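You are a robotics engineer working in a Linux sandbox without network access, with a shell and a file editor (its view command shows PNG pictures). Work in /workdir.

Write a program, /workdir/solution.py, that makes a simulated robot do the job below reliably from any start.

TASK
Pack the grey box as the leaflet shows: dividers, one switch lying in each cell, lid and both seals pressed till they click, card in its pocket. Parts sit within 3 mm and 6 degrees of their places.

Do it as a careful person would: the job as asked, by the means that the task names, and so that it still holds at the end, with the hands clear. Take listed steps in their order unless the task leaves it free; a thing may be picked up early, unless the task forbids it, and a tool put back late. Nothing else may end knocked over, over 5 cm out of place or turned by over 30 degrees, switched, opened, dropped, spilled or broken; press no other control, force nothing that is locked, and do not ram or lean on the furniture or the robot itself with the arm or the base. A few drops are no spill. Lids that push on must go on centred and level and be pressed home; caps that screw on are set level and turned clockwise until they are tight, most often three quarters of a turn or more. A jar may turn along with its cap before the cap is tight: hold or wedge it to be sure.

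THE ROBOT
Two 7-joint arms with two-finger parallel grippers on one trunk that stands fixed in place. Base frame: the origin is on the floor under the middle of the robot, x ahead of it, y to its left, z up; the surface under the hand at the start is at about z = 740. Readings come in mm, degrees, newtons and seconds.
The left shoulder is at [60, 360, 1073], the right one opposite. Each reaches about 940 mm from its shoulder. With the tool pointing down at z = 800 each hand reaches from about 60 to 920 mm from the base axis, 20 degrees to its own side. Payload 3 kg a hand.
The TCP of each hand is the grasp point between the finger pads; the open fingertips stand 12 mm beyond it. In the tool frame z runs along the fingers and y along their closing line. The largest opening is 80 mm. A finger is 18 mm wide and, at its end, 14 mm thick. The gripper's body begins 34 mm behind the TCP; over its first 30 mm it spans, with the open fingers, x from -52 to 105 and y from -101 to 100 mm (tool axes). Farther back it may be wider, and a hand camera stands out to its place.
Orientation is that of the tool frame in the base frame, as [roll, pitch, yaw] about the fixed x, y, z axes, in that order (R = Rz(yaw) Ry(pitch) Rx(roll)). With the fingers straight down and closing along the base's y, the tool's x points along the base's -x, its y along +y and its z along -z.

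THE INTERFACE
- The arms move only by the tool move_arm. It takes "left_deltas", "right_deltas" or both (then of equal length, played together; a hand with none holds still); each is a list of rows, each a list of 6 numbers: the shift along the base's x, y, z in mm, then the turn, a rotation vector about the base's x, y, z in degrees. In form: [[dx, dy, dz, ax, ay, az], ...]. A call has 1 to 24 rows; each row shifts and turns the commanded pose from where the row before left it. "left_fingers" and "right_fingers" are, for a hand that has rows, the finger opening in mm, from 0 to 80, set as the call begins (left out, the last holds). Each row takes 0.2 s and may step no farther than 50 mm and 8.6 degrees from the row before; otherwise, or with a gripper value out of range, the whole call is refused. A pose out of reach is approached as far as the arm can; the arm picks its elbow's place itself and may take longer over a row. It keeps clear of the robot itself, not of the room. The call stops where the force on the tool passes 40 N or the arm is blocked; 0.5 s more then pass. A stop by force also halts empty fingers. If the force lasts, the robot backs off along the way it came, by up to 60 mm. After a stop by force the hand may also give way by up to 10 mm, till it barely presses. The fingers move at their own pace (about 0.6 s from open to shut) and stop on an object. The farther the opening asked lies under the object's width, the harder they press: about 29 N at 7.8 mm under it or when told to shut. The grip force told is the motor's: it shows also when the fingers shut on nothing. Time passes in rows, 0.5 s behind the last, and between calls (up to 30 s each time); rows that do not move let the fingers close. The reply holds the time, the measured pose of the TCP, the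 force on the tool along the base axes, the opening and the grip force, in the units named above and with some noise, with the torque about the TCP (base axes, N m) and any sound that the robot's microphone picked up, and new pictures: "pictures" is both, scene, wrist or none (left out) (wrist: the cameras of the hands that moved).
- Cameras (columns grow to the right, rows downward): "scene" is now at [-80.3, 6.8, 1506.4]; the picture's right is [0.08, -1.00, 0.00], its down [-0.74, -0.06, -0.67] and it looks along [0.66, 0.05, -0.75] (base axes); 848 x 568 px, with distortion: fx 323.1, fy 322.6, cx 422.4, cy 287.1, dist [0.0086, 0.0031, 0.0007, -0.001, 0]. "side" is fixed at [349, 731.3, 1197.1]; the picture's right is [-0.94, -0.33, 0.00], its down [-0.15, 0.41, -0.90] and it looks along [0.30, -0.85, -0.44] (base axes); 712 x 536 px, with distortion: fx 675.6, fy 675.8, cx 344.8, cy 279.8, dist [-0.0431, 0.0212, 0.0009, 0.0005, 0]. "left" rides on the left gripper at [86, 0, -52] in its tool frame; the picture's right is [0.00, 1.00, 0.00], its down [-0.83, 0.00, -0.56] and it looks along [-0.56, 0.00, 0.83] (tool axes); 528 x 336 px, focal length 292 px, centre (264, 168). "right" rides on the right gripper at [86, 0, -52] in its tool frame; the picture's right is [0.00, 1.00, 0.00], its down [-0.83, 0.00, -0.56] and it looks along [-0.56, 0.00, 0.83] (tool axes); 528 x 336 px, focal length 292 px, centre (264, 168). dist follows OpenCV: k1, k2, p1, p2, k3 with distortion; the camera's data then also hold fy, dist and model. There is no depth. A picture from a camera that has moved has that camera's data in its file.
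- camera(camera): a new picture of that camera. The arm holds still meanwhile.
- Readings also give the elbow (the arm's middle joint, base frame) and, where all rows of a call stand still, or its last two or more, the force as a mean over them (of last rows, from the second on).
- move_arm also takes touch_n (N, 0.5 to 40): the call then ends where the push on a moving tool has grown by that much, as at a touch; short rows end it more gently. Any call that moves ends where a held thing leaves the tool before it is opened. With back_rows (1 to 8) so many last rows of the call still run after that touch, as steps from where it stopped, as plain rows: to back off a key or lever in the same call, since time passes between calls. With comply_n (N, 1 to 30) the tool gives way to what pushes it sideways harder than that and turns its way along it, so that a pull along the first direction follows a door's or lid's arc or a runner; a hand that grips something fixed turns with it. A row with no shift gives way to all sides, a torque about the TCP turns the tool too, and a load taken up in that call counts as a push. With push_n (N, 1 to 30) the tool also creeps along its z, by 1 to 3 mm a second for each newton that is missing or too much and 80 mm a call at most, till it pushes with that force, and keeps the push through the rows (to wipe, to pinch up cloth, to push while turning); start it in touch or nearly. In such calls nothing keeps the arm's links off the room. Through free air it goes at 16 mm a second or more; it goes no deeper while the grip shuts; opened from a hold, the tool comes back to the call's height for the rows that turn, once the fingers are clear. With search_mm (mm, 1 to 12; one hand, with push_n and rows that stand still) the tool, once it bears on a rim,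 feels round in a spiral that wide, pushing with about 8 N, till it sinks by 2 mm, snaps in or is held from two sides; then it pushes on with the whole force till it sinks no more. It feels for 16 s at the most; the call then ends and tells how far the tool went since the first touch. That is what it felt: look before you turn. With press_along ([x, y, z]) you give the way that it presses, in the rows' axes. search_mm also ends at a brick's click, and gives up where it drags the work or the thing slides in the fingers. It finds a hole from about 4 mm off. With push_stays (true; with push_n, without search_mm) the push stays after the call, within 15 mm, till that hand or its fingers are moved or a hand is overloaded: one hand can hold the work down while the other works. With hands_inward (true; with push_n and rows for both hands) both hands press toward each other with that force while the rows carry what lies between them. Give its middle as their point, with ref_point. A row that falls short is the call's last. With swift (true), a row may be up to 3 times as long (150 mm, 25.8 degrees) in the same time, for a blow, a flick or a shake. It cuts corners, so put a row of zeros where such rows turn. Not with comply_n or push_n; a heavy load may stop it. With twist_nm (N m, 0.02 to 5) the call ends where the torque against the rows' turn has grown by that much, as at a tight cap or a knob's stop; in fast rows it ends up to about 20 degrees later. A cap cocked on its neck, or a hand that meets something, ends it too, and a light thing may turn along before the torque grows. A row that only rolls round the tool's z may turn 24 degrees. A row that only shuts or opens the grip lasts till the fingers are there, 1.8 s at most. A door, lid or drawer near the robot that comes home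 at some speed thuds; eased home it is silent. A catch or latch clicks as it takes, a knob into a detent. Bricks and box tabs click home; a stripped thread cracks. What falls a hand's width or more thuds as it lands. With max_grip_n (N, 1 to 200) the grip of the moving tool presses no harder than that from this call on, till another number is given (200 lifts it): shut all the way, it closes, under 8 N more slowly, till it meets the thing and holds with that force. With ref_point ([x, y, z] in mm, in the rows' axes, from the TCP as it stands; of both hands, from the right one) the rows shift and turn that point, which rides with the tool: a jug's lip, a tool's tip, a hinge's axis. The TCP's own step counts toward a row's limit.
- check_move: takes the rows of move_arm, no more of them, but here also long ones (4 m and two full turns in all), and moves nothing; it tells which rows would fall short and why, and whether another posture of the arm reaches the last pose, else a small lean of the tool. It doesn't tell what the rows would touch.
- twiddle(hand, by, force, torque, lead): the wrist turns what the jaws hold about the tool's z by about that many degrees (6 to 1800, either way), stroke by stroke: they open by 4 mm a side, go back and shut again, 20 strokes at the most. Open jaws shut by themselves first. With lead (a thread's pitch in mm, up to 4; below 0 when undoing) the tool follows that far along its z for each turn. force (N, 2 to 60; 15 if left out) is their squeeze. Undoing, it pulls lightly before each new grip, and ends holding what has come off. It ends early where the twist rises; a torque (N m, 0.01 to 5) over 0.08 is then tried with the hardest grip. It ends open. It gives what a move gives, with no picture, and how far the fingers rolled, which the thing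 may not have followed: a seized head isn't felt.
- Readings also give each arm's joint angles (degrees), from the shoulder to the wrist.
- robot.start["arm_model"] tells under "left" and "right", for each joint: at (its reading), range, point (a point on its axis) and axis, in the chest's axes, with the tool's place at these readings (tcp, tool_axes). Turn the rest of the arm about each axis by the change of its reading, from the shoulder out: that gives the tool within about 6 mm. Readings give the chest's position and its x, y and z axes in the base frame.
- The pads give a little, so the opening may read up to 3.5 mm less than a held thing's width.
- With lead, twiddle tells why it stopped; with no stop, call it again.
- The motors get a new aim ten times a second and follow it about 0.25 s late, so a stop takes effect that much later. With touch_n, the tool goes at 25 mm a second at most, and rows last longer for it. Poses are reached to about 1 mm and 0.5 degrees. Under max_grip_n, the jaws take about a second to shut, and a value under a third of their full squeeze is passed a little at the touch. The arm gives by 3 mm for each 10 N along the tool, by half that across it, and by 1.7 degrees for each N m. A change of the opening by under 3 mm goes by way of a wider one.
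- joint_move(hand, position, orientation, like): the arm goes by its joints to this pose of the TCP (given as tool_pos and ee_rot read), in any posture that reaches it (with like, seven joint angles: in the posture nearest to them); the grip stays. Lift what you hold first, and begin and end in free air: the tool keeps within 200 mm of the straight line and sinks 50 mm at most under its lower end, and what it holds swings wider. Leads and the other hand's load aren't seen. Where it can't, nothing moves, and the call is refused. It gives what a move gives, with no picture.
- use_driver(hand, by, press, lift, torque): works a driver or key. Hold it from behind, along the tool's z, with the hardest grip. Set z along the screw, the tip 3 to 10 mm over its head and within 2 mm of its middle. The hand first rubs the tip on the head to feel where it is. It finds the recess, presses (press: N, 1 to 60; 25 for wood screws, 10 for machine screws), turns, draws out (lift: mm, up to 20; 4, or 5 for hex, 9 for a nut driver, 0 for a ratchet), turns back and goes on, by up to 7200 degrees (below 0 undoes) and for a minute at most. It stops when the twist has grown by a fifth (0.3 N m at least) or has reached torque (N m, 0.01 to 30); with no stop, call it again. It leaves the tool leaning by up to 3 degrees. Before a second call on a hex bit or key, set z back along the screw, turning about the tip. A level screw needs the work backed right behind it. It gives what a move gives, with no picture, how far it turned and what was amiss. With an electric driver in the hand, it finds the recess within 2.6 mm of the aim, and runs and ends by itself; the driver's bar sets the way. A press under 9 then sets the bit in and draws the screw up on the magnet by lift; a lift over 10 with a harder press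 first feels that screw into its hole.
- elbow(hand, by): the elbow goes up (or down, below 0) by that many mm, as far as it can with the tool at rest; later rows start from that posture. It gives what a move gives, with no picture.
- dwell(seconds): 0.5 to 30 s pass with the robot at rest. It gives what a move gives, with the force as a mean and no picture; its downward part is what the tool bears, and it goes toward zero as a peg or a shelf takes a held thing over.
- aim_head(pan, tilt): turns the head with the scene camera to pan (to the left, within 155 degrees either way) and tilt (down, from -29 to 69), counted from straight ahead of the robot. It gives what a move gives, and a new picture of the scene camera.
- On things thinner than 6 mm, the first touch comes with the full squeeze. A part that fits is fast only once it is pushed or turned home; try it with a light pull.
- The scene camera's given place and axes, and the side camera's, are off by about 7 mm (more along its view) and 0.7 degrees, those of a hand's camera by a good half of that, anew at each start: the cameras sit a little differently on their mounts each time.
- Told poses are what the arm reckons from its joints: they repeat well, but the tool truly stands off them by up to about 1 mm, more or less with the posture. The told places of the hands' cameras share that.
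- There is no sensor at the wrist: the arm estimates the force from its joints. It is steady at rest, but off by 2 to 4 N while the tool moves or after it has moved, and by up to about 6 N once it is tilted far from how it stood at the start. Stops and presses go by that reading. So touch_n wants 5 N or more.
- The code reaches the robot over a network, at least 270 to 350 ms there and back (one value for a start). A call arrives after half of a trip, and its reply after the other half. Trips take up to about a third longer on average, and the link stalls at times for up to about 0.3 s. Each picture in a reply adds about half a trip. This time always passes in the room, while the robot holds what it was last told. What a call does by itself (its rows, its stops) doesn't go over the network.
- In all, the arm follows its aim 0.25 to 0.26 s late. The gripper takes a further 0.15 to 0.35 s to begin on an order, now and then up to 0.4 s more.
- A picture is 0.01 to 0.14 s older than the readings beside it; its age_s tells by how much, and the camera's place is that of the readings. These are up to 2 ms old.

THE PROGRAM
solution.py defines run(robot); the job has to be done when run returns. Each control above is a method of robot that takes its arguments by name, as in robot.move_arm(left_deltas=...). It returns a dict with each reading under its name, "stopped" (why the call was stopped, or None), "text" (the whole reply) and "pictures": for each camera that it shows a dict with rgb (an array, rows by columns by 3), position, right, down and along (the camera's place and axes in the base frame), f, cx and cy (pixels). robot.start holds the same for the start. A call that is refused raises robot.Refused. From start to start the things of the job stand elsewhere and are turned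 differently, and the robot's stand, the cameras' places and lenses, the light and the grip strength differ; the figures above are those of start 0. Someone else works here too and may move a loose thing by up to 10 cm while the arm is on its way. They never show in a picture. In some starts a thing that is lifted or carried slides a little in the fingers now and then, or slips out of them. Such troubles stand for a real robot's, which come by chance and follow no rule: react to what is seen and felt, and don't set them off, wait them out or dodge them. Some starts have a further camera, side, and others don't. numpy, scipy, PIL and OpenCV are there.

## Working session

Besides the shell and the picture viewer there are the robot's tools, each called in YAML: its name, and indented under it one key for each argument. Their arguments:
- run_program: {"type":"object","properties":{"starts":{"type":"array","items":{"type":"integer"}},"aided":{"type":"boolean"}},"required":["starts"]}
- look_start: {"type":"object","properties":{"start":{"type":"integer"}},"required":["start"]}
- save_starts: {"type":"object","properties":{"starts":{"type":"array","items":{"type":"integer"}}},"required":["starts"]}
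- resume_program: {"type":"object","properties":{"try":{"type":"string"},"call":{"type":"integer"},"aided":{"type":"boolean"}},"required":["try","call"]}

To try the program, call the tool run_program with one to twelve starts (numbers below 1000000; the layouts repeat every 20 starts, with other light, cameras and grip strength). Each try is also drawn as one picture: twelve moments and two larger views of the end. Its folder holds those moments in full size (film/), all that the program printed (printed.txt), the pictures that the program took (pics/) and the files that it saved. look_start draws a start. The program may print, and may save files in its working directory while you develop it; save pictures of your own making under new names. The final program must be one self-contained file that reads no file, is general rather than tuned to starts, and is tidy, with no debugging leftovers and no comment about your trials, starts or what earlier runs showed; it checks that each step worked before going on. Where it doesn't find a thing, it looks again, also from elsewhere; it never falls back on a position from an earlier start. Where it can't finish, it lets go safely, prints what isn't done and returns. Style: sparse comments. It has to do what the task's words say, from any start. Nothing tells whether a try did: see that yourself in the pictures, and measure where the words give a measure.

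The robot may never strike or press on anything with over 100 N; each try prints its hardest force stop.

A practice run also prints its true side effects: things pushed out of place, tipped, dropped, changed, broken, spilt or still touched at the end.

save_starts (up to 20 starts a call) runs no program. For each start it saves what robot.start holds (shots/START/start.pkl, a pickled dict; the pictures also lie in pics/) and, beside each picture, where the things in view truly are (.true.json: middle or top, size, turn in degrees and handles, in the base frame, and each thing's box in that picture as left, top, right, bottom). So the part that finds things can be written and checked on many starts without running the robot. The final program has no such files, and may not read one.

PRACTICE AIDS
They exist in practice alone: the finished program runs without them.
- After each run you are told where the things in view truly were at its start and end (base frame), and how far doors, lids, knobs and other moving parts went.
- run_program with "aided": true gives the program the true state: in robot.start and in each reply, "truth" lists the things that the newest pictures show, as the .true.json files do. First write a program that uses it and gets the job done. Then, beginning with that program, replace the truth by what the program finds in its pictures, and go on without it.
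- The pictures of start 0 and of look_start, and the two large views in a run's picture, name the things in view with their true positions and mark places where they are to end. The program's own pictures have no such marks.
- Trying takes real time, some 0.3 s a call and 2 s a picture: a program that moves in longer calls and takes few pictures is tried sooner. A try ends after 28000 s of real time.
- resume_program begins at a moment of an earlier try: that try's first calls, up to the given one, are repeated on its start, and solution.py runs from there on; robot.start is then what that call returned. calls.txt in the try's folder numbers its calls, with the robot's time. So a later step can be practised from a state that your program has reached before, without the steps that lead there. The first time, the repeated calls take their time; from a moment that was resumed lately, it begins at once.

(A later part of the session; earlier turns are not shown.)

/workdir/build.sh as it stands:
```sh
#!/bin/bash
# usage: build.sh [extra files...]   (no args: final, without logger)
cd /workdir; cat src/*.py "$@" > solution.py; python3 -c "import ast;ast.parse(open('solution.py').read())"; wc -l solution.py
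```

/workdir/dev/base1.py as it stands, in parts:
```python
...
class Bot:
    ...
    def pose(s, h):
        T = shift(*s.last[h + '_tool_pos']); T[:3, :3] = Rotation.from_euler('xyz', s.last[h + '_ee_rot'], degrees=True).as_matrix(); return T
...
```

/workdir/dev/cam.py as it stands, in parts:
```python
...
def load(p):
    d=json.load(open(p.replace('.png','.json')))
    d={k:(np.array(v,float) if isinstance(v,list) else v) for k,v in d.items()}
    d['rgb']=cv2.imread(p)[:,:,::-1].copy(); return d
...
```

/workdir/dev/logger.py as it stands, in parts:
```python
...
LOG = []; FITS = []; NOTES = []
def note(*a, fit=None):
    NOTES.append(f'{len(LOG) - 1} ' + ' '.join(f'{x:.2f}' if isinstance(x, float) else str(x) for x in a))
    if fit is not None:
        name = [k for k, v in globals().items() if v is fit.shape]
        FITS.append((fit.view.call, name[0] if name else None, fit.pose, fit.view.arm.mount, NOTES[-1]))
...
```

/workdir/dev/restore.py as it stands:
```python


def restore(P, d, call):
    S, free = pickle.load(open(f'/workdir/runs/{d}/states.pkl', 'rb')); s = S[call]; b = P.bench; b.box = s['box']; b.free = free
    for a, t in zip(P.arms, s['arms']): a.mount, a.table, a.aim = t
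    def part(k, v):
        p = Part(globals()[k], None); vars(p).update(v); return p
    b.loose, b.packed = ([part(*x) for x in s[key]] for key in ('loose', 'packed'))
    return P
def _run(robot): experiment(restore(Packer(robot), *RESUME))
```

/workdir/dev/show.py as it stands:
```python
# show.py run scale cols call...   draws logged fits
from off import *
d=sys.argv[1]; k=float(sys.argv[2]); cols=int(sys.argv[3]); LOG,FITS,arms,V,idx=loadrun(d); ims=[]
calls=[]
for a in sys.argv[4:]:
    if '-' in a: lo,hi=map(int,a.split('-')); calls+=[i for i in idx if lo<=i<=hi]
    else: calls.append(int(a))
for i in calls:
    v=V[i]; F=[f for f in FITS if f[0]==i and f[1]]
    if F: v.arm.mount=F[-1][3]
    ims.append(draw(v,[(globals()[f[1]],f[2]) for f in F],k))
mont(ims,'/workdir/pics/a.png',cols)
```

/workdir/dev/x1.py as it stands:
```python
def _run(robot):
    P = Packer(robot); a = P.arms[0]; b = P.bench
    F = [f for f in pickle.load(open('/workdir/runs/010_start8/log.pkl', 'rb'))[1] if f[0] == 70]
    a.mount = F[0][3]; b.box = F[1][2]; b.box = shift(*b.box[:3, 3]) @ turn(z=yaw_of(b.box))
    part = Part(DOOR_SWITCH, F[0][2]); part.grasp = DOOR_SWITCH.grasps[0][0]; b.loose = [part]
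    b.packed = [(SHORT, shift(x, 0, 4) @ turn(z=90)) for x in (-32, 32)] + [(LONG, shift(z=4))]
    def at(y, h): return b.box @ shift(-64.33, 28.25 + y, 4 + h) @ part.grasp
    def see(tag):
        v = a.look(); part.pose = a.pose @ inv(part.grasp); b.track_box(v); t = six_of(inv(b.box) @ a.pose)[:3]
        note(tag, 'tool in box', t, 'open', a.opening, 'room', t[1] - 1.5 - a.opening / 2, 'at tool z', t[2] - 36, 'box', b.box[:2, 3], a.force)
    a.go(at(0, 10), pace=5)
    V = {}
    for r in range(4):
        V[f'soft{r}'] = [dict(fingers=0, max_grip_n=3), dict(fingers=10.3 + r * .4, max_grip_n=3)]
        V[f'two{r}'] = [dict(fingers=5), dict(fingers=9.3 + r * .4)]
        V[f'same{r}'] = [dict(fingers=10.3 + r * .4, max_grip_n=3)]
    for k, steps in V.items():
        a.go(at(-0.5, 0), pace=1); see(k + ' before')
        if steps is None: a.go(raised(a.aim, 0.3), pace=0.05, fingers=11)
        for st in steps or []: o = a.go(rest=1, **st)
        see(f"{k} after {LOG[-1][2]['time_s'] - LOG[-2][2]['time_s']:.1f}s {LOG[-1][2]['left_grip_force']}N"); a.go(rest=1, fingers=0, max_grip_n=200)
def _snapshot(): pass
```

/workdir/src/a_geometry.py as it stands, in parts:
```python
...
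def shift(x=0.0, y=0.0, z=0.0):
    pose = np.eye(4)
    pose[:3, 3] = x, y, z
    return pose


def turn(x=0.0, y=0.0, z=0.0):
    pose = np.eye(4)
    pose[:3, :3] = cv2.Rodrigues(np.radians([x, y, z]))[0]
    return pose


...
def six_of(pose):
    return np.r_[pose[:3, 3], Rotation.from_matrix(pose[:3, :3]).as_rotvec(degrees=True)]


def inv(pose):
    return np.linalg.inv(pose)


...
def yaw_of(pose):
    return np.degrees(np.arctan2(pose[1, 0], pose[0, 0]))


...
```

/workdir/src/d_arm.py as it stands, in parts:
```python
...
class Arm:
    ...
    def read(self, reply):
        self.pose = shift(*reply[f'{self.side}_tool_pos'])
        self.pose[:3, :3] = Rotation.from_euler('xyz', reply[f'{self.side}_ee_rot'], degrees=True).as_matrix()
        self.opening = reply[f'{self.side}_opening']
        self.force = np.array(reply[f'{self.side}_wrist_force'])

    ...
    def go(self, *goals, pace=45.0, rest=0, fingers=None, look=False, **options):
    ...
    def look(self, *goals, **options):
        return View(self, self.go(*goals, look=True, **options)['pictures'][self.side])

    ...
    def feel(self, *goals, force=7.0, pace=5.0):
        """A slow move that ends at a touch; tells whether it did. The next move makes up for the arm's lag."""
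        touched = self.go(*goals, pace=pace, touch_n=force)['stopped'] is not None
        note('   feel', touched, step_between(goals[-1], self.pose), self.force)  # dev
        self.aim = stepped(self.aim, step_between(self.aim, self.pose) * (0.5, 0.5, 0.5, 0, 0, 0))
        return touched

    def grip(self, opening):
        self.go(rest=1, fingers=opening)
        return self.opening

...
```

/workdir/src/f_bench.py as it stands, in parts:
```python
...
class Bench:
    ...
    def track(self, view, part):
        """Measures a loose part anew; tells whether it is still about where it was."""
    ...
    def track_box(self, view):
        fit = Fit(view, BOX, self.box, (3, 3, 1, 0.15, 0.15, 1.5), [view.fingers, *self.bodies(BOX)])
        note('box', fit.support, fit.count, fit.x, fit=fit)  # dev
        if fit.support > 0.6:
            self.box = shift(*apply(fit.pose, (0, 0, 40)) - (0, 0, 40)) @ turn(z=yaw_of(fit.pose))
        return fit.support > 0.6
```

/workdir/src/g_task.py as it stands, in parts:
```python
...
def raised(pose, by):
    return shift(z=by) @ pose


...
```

```bash
cd /workdir; d=$(ls -d runs/* | tail -1); cat $d/notes.txt | tr -s ' ' | grep 'tool in' | sed 's/ room.*//; s/tool in box//' | paste - -
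```

```text
3 soft0 before  [-49.83 22.52 29.33] open 7.10	6 soft0 after 1.6s 0.0N  [-49.31 26.76 28.85] open 11.00
9 two0 before  [-49.52 23.25 28.9 ] open 7.40	12 two0 after 1.6s 0.1N  [-49.3 25.47 29.3 ] open 8.50
15 same0 before  [-49.61 22.57 29.32] open 7.40	17 same0 after 2.0s 0.5N  [-49.26 25.56 29.15] open 10.80
20 soft1 before  [-49.47 22.73 29.12] open 7.10	23 soft1 after 1.7s 0.1N  [-48.76 26.44 28.84] open 9.20
26 two1 before  [-49.63 22.8 28.85] open 7.10	29 two1 after 1.6s 0.1N  [-49.35 25.8 29.44] open 9.90
32 same1 before  [-49.7 23. 29.43] open 7.40	34 same1 after 1.8s 0.0N  [-49.35 25.85 29.43] open 10.30
37 soft2 before  [-49.77 22.91 29.51] open 7.40	40 soft2 after 1.7s 0.1N  [-48.93 26.02 29.11] open 11.50
43 two2 before  [-49.31 22.38 29.07] open 7.40	46 two2 after 1.8s 0.1N  [-48.79 25.83 28.88] open 10.30
49 same2 before  [-49.01 22.77 28.74] open 7.40	51 same2 after 2.1s 0.1N  [-47.59 24.97 28.96] open 10.80
54 soft3 before  [-48.83 22.37 28.85] open 7.40	57 soft3 after 1.8s 0.1N  [-47.34 26.46 28.83] open 11.50
60 two3 before  [-49.22 21.1 28.74] open 7.40	63 two3 after 1.6s 0.0N  [-46.66 24.99 29.26] open 10.80
66 same3 before  [-48.77 21.96 29.23] open 7.40	68 same3 after 2.3s 0.0N  [-45.96 25.32 28.96] open 13.10
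```

```bash
cd /workdir
python3 - <<'E'
s=open('dev/x1.py').read()
i=s.index("    V = {"); j=s.index("def _snapshot")
s=s[:i]+'''    for o in (13.6, 14, 14.5, 15, 16, 13.6, 14, 14.5, 15, 16):
        a.go(at(1.5, 0), pace=1); see(f'{o} before')
        a.grip(o); see(f"after {LOG[-1][2]['time_s'] - LOG[-2][2]['time_s']:.1f}s"); a.grip(0)
    a.go(at(4.5, 0), pace=1)
    for o in (11, 15, 25):
        out = []
        for r in range(10):
            a.go(raised(a.aim, 0.1 * (-1) ** r), fingers=o, pace=(1, 0.06)[r > 6]); x = a.opening; a.grip(0); out.append(x)
        note('samples', o, out)
'''+s[j:]
open('dev/x1.py','w').write(s)
E
./build.sh dev/logger.py dev/x1.py
```

```text
1008 solution.py
```

resume_program:
  try: "010_start8"
  call: 71

```text
start 8: the program ran to its end; ended at 353 s after 112 calls; force stops 1, the hardest at 40 N; side effects: pk switch is still touched; picture: runs/018_start8/film.png
truly, at the start (base frame, mm): grey returnable box middle [546.0, -53.0, 760.0], turned -90.0 degrees; short divider middle [419.0, -148.0, 759.0], turned -90.0 degrees; short divider middle [385.0, -148.0, 759.0], turned -90.0 degrees; long divider middle [453.0, -148.0, 759.0], turned -90.0 degrees; finished switch middle [514.0, 227.0, 751.0], turned -24.0 degrees; finished switch middle [618.0, 204.0, 751.0], turned 29.0 degrees; finished switch middle [762.0, 220.0, 751.0], turned 160.0 degrees; finished switch middle [593.0, 131.0, 751.0], turned 1.0 degrees; finished switch middle [510.0, 137.0, 751.0], turned 71.0 degrees; finished switch middle [673.0, 96.0, 751.0], turned 134.0 degrees; pink kanban card middle [350.0, -148.0, 768.0], turned -90.0 degrees; yellow box lid middle [391.0, 91.0, 753.0], turned -84.0 degrees; red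 push seal middle [680.0, -38.0, 752.0], turned -139.0 degrees; red push seal middle [653.0, -254.0, 752.0], turned 122.0 degrees; white glide track middle [588.0, 323.0, 759.0], turned -90.0 degrees; second cover tip middle [590.0, -464.0, 758.0], slid to 0.0 (shut 0.0, open 4.0)
truly, at the end (base frame, mm): grey returnable box middle [530.0, -52.0, 760.0], turned -87.0 degrees; short divider middle [533.0, -20.0, 760.0], turned -176.0 degrees; short divider middle [537.0, -84.0, 760.0], turned -176.0 degrees; long divider middle [535.0, -52.0, 760.0], turned -87.0 degrees; finished switch middle [563.0, 16.0, 755.0], turned -85.0 degrees; finished switch middle [618.0, 204.0, 751.0], turned 29.0 degrees; finished switch middle [762.0, 220.0, 751.0], turned 160.0 degrees; finished switch middle [593.0, 131.0, 751.0], turned 1.0 degrees; finished switch middle [510.0, 137.0, 751.0], turned 71.0 degrees; finished switch middle [673.0, 96.0, 751.0], turned 134.0 degrees; pink kanban card middle [350.0, -148.0, 768.0], turned -90.0 degrees; yellow box lid middle [391.0, 91.0, 753.0], turned -84.0 degrees; red push seal middle [680.0, -38.0, 752.0], turned -139.0 degrees; red push seal middle [653.0, -254.0, 752.0], turned 122.0 degrees; leaflet middle [857.0, -37.0, 873.0], turned -90.0 degrees; white glide track middle [588.0, 323.0, 759.0], turned -90.0 degrees
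truly, parts that move: second cover tip slides from 0 (shut) to 4 (open) mm: 0 at the start, 0 to 0 on the way, 0 at the end
cpu 2 s, calls 113
```

```bash
cd /workdir; d=$(ls -d runs/* | tail -1); cat $d/notes.txt | tr -s ' ' | grep 'tool in' | sed 's/ room.*//; s/tool in box//' | paste - -; grep samples $d/notes.txt
```

```text
3 13.6 before  [-49.69 23.49 29.04] open 7.10	5 after 2.0s  [-49.39 26.62 29.07] open 13.10
8 14 before  [-49.55 23.37 29.04] open 7.10	10 after 1.7s  [-49.26 26.54 29.05] open 14.30
13 14.5 before  [-49.37 23.43 29.1 ] open 7.10	15 after 2.1s  [-49.35 23.91 29.17] open 14.00
18 15 before  [-49.43 23.92 29.27] open 7.10	20 after 1.8s  [-49.17 25.79 29.56] open 15.20
23 16 before  [-50.25 23.59 29.49] open 7.40	25 after 1.7s  [-49.93 26.07 29.51] open 16.10
28 13.6 before  [-50.22 23.27 29.53] open 7.10	30 after 1.7s  [-50.21 23.37 29.56] open 13.10
33 14 before  [-49.23 23.33 29.6 ] open 7.10	35 after 2.0s  [-49. 25.57 29.62] open 14.30
38 14.5 before  [-50.17 23.49 29.64] open 7.40	40 after 1.7s  [-50.01 25.16 29.65] open 14.30
43 15 before  [-50.2 23.68 29.63] open 7.40	45 after 2.3s  [-49.98 26.59 29.46] open 14.70
48 16 before  [-50.24 23.41 29.55] open 7.40	50 after 1.7s  [-50.07 24.98 29.55] open 16.30
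72 samples 11 [11.3, 11.3, 11.3, 11.3, 11.3, 11.3, 11.3, 11.3, 11.3, 11.3]
92 samples 15 [15.4, 15.4, 15.4, 15.2, 15.2, 15.2, 15.2, 15.2, 15.2, 15.2]
112 samples 25 [20.2, 20.7, 23.0, 22.8, 22.3, 22.5, 22.8, 22.5, 22.8, 22.3]
```

```bash
cd /workdir/dev && python3 -c "
import pickle
for d in ('016','017','018'):
  LOG=pickle.load(open(f'../runs/{d}_start8/log.pkl','rb'))[0]
  print(d,[(round(k['left_fingers'],1),o['left_opening'],LOG[min(i+1,len(LOG)-1)][2]['left_opening'],round(o['time_s']-LOG[i-1][2]['time_s'],1)) for i,(n,k,o) in enumerate(LOG[:75]) if k.get('left_fingers')])
  print([round(o['time_s']-LOG[i-1][2]['time_s'],1) for i,(n,k,o) in enumerate(LOG[:60]) if k.get('left_fingers')==0])
"; ls ../runs/018_start8/film; python3 show.py 018_start8 1 2 3 5
```

```text
016 [(8.4, 9.4, 9.4, 1.9), (9.3, 9.2, 9.2, 1.9), (10.0, 10.1, 10.1, 1.9), (12.0, 12.2, 12.2, 1.7), (13.0, 13.1, 13.1, 1.8), (15.0, 15.2, 15.2, 1.7), (11.0, 10.8, 10.8, 1.6), (5.0, 7.6, 9.2, 1.3), (8.6, 9.2, 9.2, 2.0), (11.0, 11.3, 11.3, 2.3)]
[1.5, 1.5, 1.5, 1.9, 1.7, 1.6, 1.8, 2.0, 1.5, 1.7]
017 [(10.3, 11.0, 11.0, 1.6), (5.0, 7.6, 8.5, 1.9), (9.3, 8.5, 8.5, 1.6), (10.3, 14.7, 10.8, 2.0), (10.7, 14.5, 9.2, 1.7), (5.0, 7.6, 9.9, 1.9), (9.7, 9.9, 9.9, 1.6), (10.7, 10.3, 10.3, 1.8), (11.1, 14.5, 11.5, 1.7), (5.0, 7.6, 10.3, 1.8), (10.1, 10.3, 10.3, 1.8), (11.1, 10.8, 10.8, 2.1), (11.5, 15.4, 11.5, 1.8), (5.0, 7.6, 10.8, 1.7), (10.5, 10.8, 10.8, 1.6), (11.5, 16.8, 13.1, 2.3)]
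[1.8, 1.7, 1.7, 1.7, 1.8, 1.5, 1.7, 1.6, 1.9, 1.7, 1.5, 1.7, 1.8, 1.5]
018 [(13.6, 13.1, 13.1, 2.0), (14.0, 14.3, 14.3, 1.7), (14.5, 14.0, 14.0, 2.1), (15.0, 15.2, 15.2, 1.8), (16.0, 16.1, 16.1, 1.7), (13.6, 13.1, 13.1, 1.7), (14.0, 14.3, 14.3, 2.0), (14.5, 14.3, 14.3, 1.7), (15.0, 20.7, 14.7, 2.3), (16.0, 16.1, 16.3, 1.7), (11.0, 11.3, 7.4, 1.5), (11.0, 11.3, 7.4, 1.6), (11.0, 11.3, 7.1, 1.6), (11.0, 11.3, 7.1, 1.6), (11.0, 11.3, 7.1, 1.6), (11.0, 11.3, 7.1, 1.5), (11.0, 11.3, 7.1, 1.6), (11.0, 11.3, 7.1, 1.8), (11.0, 11.3, 7.4, 1.8), (11.0, 11.3, 7.4, 1.7), (15.0, 15.4, 7.4, 1.4)]
[1.5, 1.7, 1.5, 2.1, 1.7, 1.7, 1.5, 1.7, 1.7, 1.7, 1.3, 1.4, 1.4]
00_176s.png
01_186s.png
02_198s.png
03_220s.png
04_232s.png
05_245s.png
06_260s.png
07_273s.png
08_288s.png
09_320s.png
10_338s.png
11_353s.png
```

View /workdir/pics/a.png

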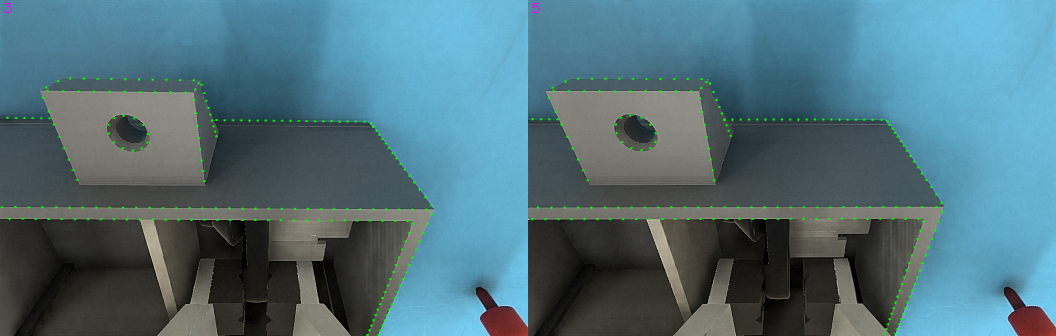

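```bash
cd /workdir
python3 - <<'E'
s=open('dev/x1.py').read()
i=s.index("    a.go(at(0, 10)"); j=s.index("def _snapshot")
s=s[:i]+'''    def at(y, h, r): return b.box @ shift(-64.33, y - 2.4, 4 + h) @ turn(x=-r) @ shift(y=2.4) @ part.grasp
    for y, r, o in ((28.25, 6, 10.5), (28.25, 6, 10.5), (-28.25, 6, 10.5), (-28.25, 6, 10.5), (-28.25, 9, 10.5), (-28.25, 13, 12)):
        a.go(raised(a.aim, 775 + 38 - a.aim[2, 3]), at(y, 45, 0), pace=15); a.feel(at(y, 20, r)); a.feel(at(y, 0, r)); see(f'{y} {r} before')
        a.grip(o); see('after')
        v = a.look(a.aim @ shift(z=-12), at(y, 60, 0), pace=10); part.pose = b.box @ shift(-64.33, y, 4); b.track_box(v); b.track(v, part)
        note('RES', six_of(inv(b.box @ shift(-64.33, y, 4)) @ part.pose), [(t['centre'], t['yaw'], t['tilt']) for t in LOG[-1][2]['truth'] if t['centre'][2] > 752 and ('finished' in t['name'] or 'grey' in t['name'])])
        part.pose = shift(*part.pose[:2, 3], 744) @ turn(z=yaw_of(part.pose))
        a.go(raised(part.pose @ part.grasp, 30), fingers=12, rest=5); a.feel(raised(part.pose @ part.grasp, 12)); a.feel(part.pose @ part.grasp); a.grip(0)
'''+s[j:]
open('dev/x1.py','w').write(s)
E
./build.sh dev/logger.py dev/x1.py
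```

```text
1006 solution.py
```

resume_program:
  try: "010_start8"
  call: 71
  aided: true

```text
start 8: the program ran to its end; ended at 293 s after 66 calls; force stops 0; side effects: none; picture: runs/019_start8/film.png
truly, at the start (base frame, mm): grey returnable box middle [546.0, -53.0, 760.0], turned -90.0 degrees; short divider middle [419.0, -148.0, 759.0], turned -90.0 degrees; short divider middle [385.0, -148.0, 759.0], turned -90.0 degrees; long divider middle [453.0, -148.0, 759.0], turned -90.0 degrees; finished switch middle [514.0, 227.0, 751.0], turned -24.0 degrees; finished switch middle [618.0, 204.0, 751.0], turned 29.0 degrees; finished switch middle [762.0, 220.0, 751.0], turned 160.0 degrees; finished switch middle [593.0, 131.0, 751.0], turned 1.0 degrees; finished switch middle [510.0, 137.0, 751.0], turned 71.0 degrees; finished switch middle [673.0, 96.0, 751.0], turned 134.0 degrees; pink kanban card middle [350.0, -148.0, 768.0], turned -90.0 degrees; yellow box lid middle [391.0, 91.0, 753.0], turned -84.0 degrees; red push seal middle [680.0, -38.0, 752.0], turned -139.0 degrees; red push seal middle [653.0, -254.0, 752.0], turned 122.0 degrees; white glide track middle [588.0, 323.0, 759.0], turned -90.0 degrees; second cover tip middle [590.0, -464.0, 758.0], slid to 0.0 (shut 0.0, open 4.0)
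truly, at the end (base frame, mm): grey returnable box middle [546.0, -52.0, 760.0], turned -90.0 degrees; short divider middle [552.0, -20.0, 760.0], turned -180.0 degrees; short divider middle [553.0, -84.0, 760.0], turned -180.0 degrees; long divider middle [552.0, -52.0, 760.0], turned -90.0 degrees; finished switch middle [579.0, 13.0, 755.0], turned -89.0 degrees; finished switch middle [618.0, 204.0, 751.0], turned 29.0 degrees; finished switch middle [762.0, 220.0, 751.0], turned 160.0 degrees; finished switch middle [593.0, 131.0, 751.0], turned 1.0 degrees; finished switch middle [510.0, 137.0, 751.0], turned 71.0 degrees; finished switch middle [673.0, 96.0, 751.0], turned 134.0 degrees; pink kanban card middle [350.0, -148.0, 768.0], turned -90.0 degrees; yellow box lid middle [391.0, 91.0, 753.0], turned -84.0 degrees; red push seal middle [680.0, -38.0, 752.0], turned -139.0 degrees; red push seal middle [653.0, -254.0, 752.0], turned 122.0 degrees; white glide track middle [588.0, 323.0, 759.0], turned -90.0 degrees; leaflet middle [857.0, -37.0, 873.0], turned -90.0 degrees
truly, parts that move: second cover tip slides from 0 (shut) to 4 (open) mm: 0 at the start, 0 to 0 on the way, 0 at the end
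cpu 2 s, calls 67
```

```bash
cd /workdir; d=$(ls -d runs/* | tail -1); cat $d/notes.txt | tr -s ' ' | grep 'tool in\|RES\|True' | sed 's/ room.* box / /; s/tool in box//'
```

```text
4 28.25 6 before  [-50.01 24.33 29.16] open 7.10 [552.56 -51.91] [ 0.4 0.4 -1.1]
6 after  [-49.86 25.61 28.85] open 10.10 [551.8 -51.91] [ 0.4 -0.9 -0.9]
7 RES [-0.09 -0.38 -0.43 -1.39 0.58 0.42] [([546.0, -52.0, 760.0], -90.0, 0), ([580.0, 12.0, 755.0], -89.0, 0)]
10 feel True [-0.14 -0.27 1.5 0.1 0.4 0.18] [ 1.9 -0.1 1.2]
14 feel True [0.05 0.36 0.92 0.2 0. 0.5 ] [ 1.5 -0.7 -0.4]
15 28.25 6 before  [-49.86 24.57 30.45] open 7.10 [552.03 -51.96] [ 1.3 -0.2 -0.4]
17 after  [-49.71 25.35 30.44] open 10.10 [551.46 -51.92] [0.9 0. 0.1]
18 RES [-0.56 -1.19 -0.41 -2.82 0.37 -0.59] [([546.0, -52.0, 760.0], -90.0, 0), ([579.0, 13.0, 755.0], -89.0, 0)]
20 feel True [0.49 0.23 6.8 0.3 0.1 0.11] [ 1. -0.6 0.9]
21 feel True [ 0.29 0.23 18.9 0.3 -0. 0.11] [1.6 0. 0.3]
26 -28.25 6 before  [-49.32 -32.42 29.34] open 0.00 [551.66 -51.92] [0.7 1. 1. ]
28 after  [-49.3 -32.14 29.04] open 11.00 [551.53 -51.87] [ 0. -1.2 0.7]
29 RES [-0.26 -0.02 0.4 0. 0. 0.03] [([546.0, -52.0, 760.0], -90.0, 0), ([579.0, 13.0, 755.0], -89.0, 0)]
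32 feel True [ 0.22 -0.01 5.1 0.2 0.2 0.22] [ 0.8 0.4 -0.7]
37 -28.25 6 before  [-49.06 -32.47 28.98] open 0.00 [551.79 -51.72] [ 1.7 -0.9 0.1]
39 after  [-49.06 -32.51 28.93] open 9.90 [551.83 -51.8 ] [ 1.4 -0.4 -0.1]
40 RES [-0.31 0.36 0.48 0. 0. 0.11] [([546.0, -52.0, 760.0], -90.0, 0), ([579.0, 13.0, 755.0], -89.0, 0)]
43 feel True [ 0.25 -0.46 4.9 0.2 0.4 0.09] [ 0.3 -0.6 -0.3]
48 -28.25 9 before  [-49.79 -30.75 29.04] open 0.00 [551.56 -51.96] [ 1.5 -1.2 -0.6]
50 after  [-49.8 -30.75 28.99] open 9.90 [551.59 -51.97] [ 0.9 -0.4 -0.2]
51 RES [0. 0.11 0.32 0. 0. 0.07] [([546.0, -52.0, 760.0], -90.0, 0), ([579.0, 13.0, 755.0], -89.0, 0)]
54 feel True [ 0.3 -0.29 4.9 0.2 0.3 0.08] [ 0.4 0.2 -0.6]
59 -28.25 13 before  [-49.34 -29.3 28.35] open 0.00 [551.49 -51.86] [-0.1 -0.3 0.3]
61 after  [-49.3 -30.13 28.35] open 12.00 [552.19 -51.88] [ 0.6 1. -1.1]
62 RES [-0.29 -0.09 0.3 0. 0. 0.08] [([546.0, -52.0, 760.0], -90.0, 0), ([579.0, 13.0, 755.0], -89.0, 0)]
65 feel True [ 0.52 0.3 4.8 -0. 0.3 0.38] [ 0.3 -1.3 0.1]
```

```bash
cd /workdir && cat build.sh && wc -l src/*.py && cat src/a_geometry.py src/b_models.py
```

```text
#!/bin/bash
# usage: build.sh [extra files...]   (no args: final, without logger)
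cd /workdir; cat src/*.py "$@" > solution.py; python3 -c "import ast;ast.parse(open('solution.py').read())"; wc -l solution.py
  150 src/a_geometry.py
   77 src/b_models.py
  244 src/c_vision.py
  108 src/d_arm.py
   33 src/e_kinds.py
  185 src/f_bench.py
  140 src/g_task.py
  937 total
"""Packs the switch box: dividers, six switches, lid, two seals and the kanban card.

Lengths are in mm, angles in degrees. A pose is a 4 x 4 matrix in the base frame.
"""
import itertools

import cv2
import numpy as np
from scipy.ndimage import gaussian_filter1d
from scipy.optimize import least_squares
from scipy.spatial import ConvexHull
from scipy.spatial.transform import Rotation


# ---------------------------------------------------------------- poses

def shift(x=0.0, y=0.0, z=0.0):
    pose = np.eye(4)
    pose[:3, 3] = x, y, z
    return pose


def turn(x=0.0, y=0.0, z=0.0):
    pose = np.eye(4)
    pose[:3, :3] = cv2.Rodrigues(np.radians([x, y, z]))[0]
    return pose


def nudge(six):
    return shift(*six[:3]) @ turn(*six[3:])


def six_of(pose):
    return np.r_[pose[:3, 3], Rotation.from_matrix(pose[:3, :3]).as_rotvec(degrees=True)]


def inv(pose):
    return np.linalg.inv(pose)


def apply(pose, points):
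    return np.asarray(points, float) @ pose[:3, :3].T + pose[:3, 3]


def yaw_of(pose):
    return np.degrees(np.arctan2(pose[1, 0], pose[0, 0]))


def tilt_of(pose):
    return np.degrees(np.arccos(np.clip(pose[2, 2], -1, 1)))


def wrap(angle, period=360):
    return (angle + period / 2) % period - period / 2


def norm(vectors):
    return np.linalg.norm(vectors, axis=-1)


def step_between(a, b):
    """The shift and the turn, both in base axes, that take pose a to pose b."""
    return np.r_[b[:3, 3] - a[:3, 3], Rotation.from_matrix(b[:3, :3] @ a[:3, :3].T).as_rotvec(degrees=True)]


def stepped(pose, step):
    moved = turn(*step[3:]) @ pose
    moved[:3, 3] = pose[:3, 3] + step[:3]
    return moved


# ---------------------------------------------------------------- shapes

class Solid:
    """A convex body of one colour, with sample points along its edges."""

    def __init__(self, corners, paint, spacing=2.5):
        self.corners, self.paint = np.array(corners, float), paint
        hull = ConvexHull(self.corners)
        self.planes = np.unique(hull.equations.round(5) + 0.0, axis=0)
        samples = []
        for face, others in enumerate(hull.neighbors):
            for k, other in enumerate(others):
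                first, second = hull.equations[[face, other], :3]
                if other < face or first @ second > 0.9999:
                    continue
                a, b = self.corners[np.delete(hull.simplices[face], k)]
                count = max(1, int(norm(b - a) / spacing))
                samples += [[a + (b - a) * (i + 0.5) / count, (b - a) / norm(b - a), first, second]
                            for i in range(count)]
        self.samples = np.array(samples)


def block(xs, ys, zs, paint, spacing=2.5):
    return Solid(list(itertools.product(xs, ys, zs)), paint, spacing)


def ring(centre, radius, axis, count=20):
    angles = (np.arange(count) + 0.5) * 2 * np.pi / count
    circle = np.c_[np.cos(angles), np.sin(angles)] * radius
    return np.insert(circle, axis, 0, axis=1) + centre


class Shape:
    """A union of solids. Lines are further closed outlines drawn on it, each with the normal of its face."""

    def __init__(self, solids, lines=()):
        self.solids = solids
        self.corners = np.vstack([s.corners for s in solids])
        self.middle = (self.corners.min(0) + self.corners.max(0)) / 2
        self.radius = norm(self.corners - self.middle).max()
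        self.planes = np.vstack([s.planes for s in solids])
        self.starts = np.cumsum([0] + [len(s.planes) for s in solids[:-1]])
        samples = np.vstack([s.samples for s in solids])
        paints = np.concatenate([[s.paint] * len(s.samples) for s in solids])
        point, _, first, second = samples.transpose(1, 0, 2)
        seam = np.zeros(len(point), bool)
        for a, b in ((first, second), (second, first)):
            onward = b - a * np.sum(a * b, 1, keepdims=True)
            seam |= self.clearance(point + 0.3 * onward / norm(onward)[:, None] - 0.02 * a) < 0
        samples, paints = list(samples[~seam]), list(paints[~seam])
        for outline, normal in lines:
            for a, b in zip(outline, np.roll(outline, 1, 0)):
                samples.append([(a + b) / 2, (b - a) / norm(b - a), normal, normal])
                paints.append('line')
        self.point, self.tangent, self.first, self.second = np.array(samples, float).transpose(1, 0, 2)
        self.paint = np.array(paints)
        self.crease = (np.sum(self.first * self.second, 1) < 0.8) & (self.paint != 'black') | (self.paint == 'line')

    def clearance(self, points):
        """About how far each point is outside the shape; below zero inside."""
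        heights = points @ self.planes[:, :3].T + self.planes[:, 3]
        return np.maximum.reduceat(heights, self.starts, axis=1).min(1)

    def hides(self, points, eye, margin=-0.05):
        """Whether the shape, grown by margin, lies between each point and the eye."""
        near = points @ self.planes[:, :3].T + self.planes[:, 3] - margin
        slope = eye @ self.planes[:, :3].T + self.planes[:, 3] - margin - near
        slope[np.abs(slope) < 1e-9] = 1e-9
        cross = -near / slope
        enter = np.maximum.reduceat(np.where(slope < 0, cross, 0), self.starts, axis=1)
        leave = np.minimum.reduceat(np.where(slope > 0, cross, 1), self.starts, axis=1)
        return (np.maximum(enter, 0) < np.minimum(leave, 1)).any(1)

    def edges_from(self, eye):
        """Indices of the edge samples that show from the eye."""
        sight = eye - self.point
        first, second = np.sum(sight * self.first, 1) > 0, np.sum(sight * self.second, 1) > 0
        index = np.flatnonzero((first != second) | (first & second & self.crease))
        return index[~self.hides(self.point[index], eye)]


# ---------------------------------------------------------------- the parts, each about the middle of its foot

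def box_shape():
    solids = [block((-95, 95), (-55, 55), (0, 4), 'grey'),
              block((-36.5, 36.5), (-64.3, -58), (1, 26.5), 'grey'),
              block((-36.5, 36.5), (-70, -68.5), (1, 18), 'grey')]
    for s in (1, -1):
        lug = [(s * x, y, z) for x, z in ((98, 12), (98, 33), (118, 33), (118, 26)) for y in (-13, 13)]
        solids += [block((-98, 98), (s * 55, s * 58), (0, 40), 'grey'),
                   block((s * 95, s * 98), (-55, 55), (0, 40), 'grey'),
                   block((s * 36.5, s * 40.5), (-70, -58), (1, 27.5), 'grey'),
                   Solid(lug, 'grey')]
    return Shape(solids, [(ring((x, 0, 33), 3.75, 2, 12), (0, 0, 1)) for x in (-110, 110)])


def divider_shape(half, slots, mouth):
    """A plate with slots that open at the height mouth and end half way up."""
    neck = mouth + np.sign(16 - mouth) * 3
    solids = [block((-half, half), (-1.5, 1.5), (16, 32 - mouth), 'pale', 1.5)]
    for low, high in zip([-half] + slots, slots + [half]):
        a, b = low in slots, high in slots
        solids.append(Solid([(x, y, z) for gap, z in ((1.9, 16), (1.9, neck), (4.5, mouth))
                             for x in (low + a * gap, high - b * gap) for y in (-1.5, 1.5)], 'pale', 1.5))
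    return Shape(solids)


def switch_shape():
    def turned(*rings):
        return Solid(np.vstack([ring((x, y, 11.1), radius, 1, 16) for x, y, radius in rings]), 'black', 1.5)

    return Shape([turned((-14, -9.8, 11.1), (-14, -2.4, 11.1), (14.5, -9.8, 10.5), (14.5, -2.4, 10.5)),
                  turned((-13.4, -9.8, 8.6), (-13.4, -12.3, 10.3), (-13.4, -17.7, 4.7)),
                  turned((-13.4, -17.7, 4.7), (-13.4, -21.2, 4.7)),
                  block((-20.1, -7.5), (-2.4, 21.1), (4.6, 17.6), 'white', 1.5),
                  block((-7.5, -4.6), (-2.4, 12.6), (4.6, 17.6), 'white', 1.5),
                  block((-4.6, 3.4), (-2.4, 15.2), (4.6, 17.6), 'white', 1.5)])


def lid_shape():
    solids = [block((-100.9, 100.9), (-60.95, 60.95), (0, 9.1), 'yellow'),
              block((-29.5, 29.5), (-4.75, 4.75), (9.1, 25), 'yellow')]
    solids += [block((s * 100.9, s * 118), (-13.1, 13.1), (0, 4.55), 'yellow') for s in (1, -1)]
    return Shape(solids, [(ring((x, 0, 4.55), 3.8, 2, 12), (0, 0, 1)) for x in (-110, 110)])


def seal_shape():
    def turned(*rings):
        return Solid(np.vstack([ring((0, 0, z), radius, 2) for z, radius in rings]), 'red', 1.5)

    return Shape([turned((13, 6.85), (25, 6.85)), turned((0, 1.2), (3, 2.3), (13, 2.3))])


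def finger_shape(opening):
    solids = []
    for s in (1, -1):
        pad = s * opening / 2
        solids += [block((-8.8, 8.8), (pad, pad + s * 14.6), (-8, TIP), 'black'),
                   Solid([(x * half, pad + s * y, z) for half, thick, z in ((8.8, 14.6, -8), (10.5, 28, -30), (10.5, 28, -45))
                          for x in (1, -1) for y in (0, thick)], 'white', 4)]
    return Shape(solids)


def finger_marks(opening):
    """The white strips beside the pads, which the hand's camera always sees."""
    return Shape([block((8.49, 8.5), (s * (opening / 2 + 9.57), s * (opening / 2 + 14.57)), (-5.8, 9.83), 'white', 0.5)
                  for s in (1, -1)])


TABLE = 740.0
TIP = 10.5
DOWN = turn(y=180)
MOUNT = shift(86.3, 0, -52.1) @ turn(y=-34.2) @ turn(z=90)
BOX, SWITCH, LID, SEAL = box_shape(), switch_shape(), lid_shape(), seal_shape()
SHORT, LONG = divider_shape(54.5, [0], 32), divider_shape(94.5, [-32.17, 32.17], 0)
CARD = Shape([block((-36, 36), (-1, 1), (0, 50), 'pink', 1)])
```

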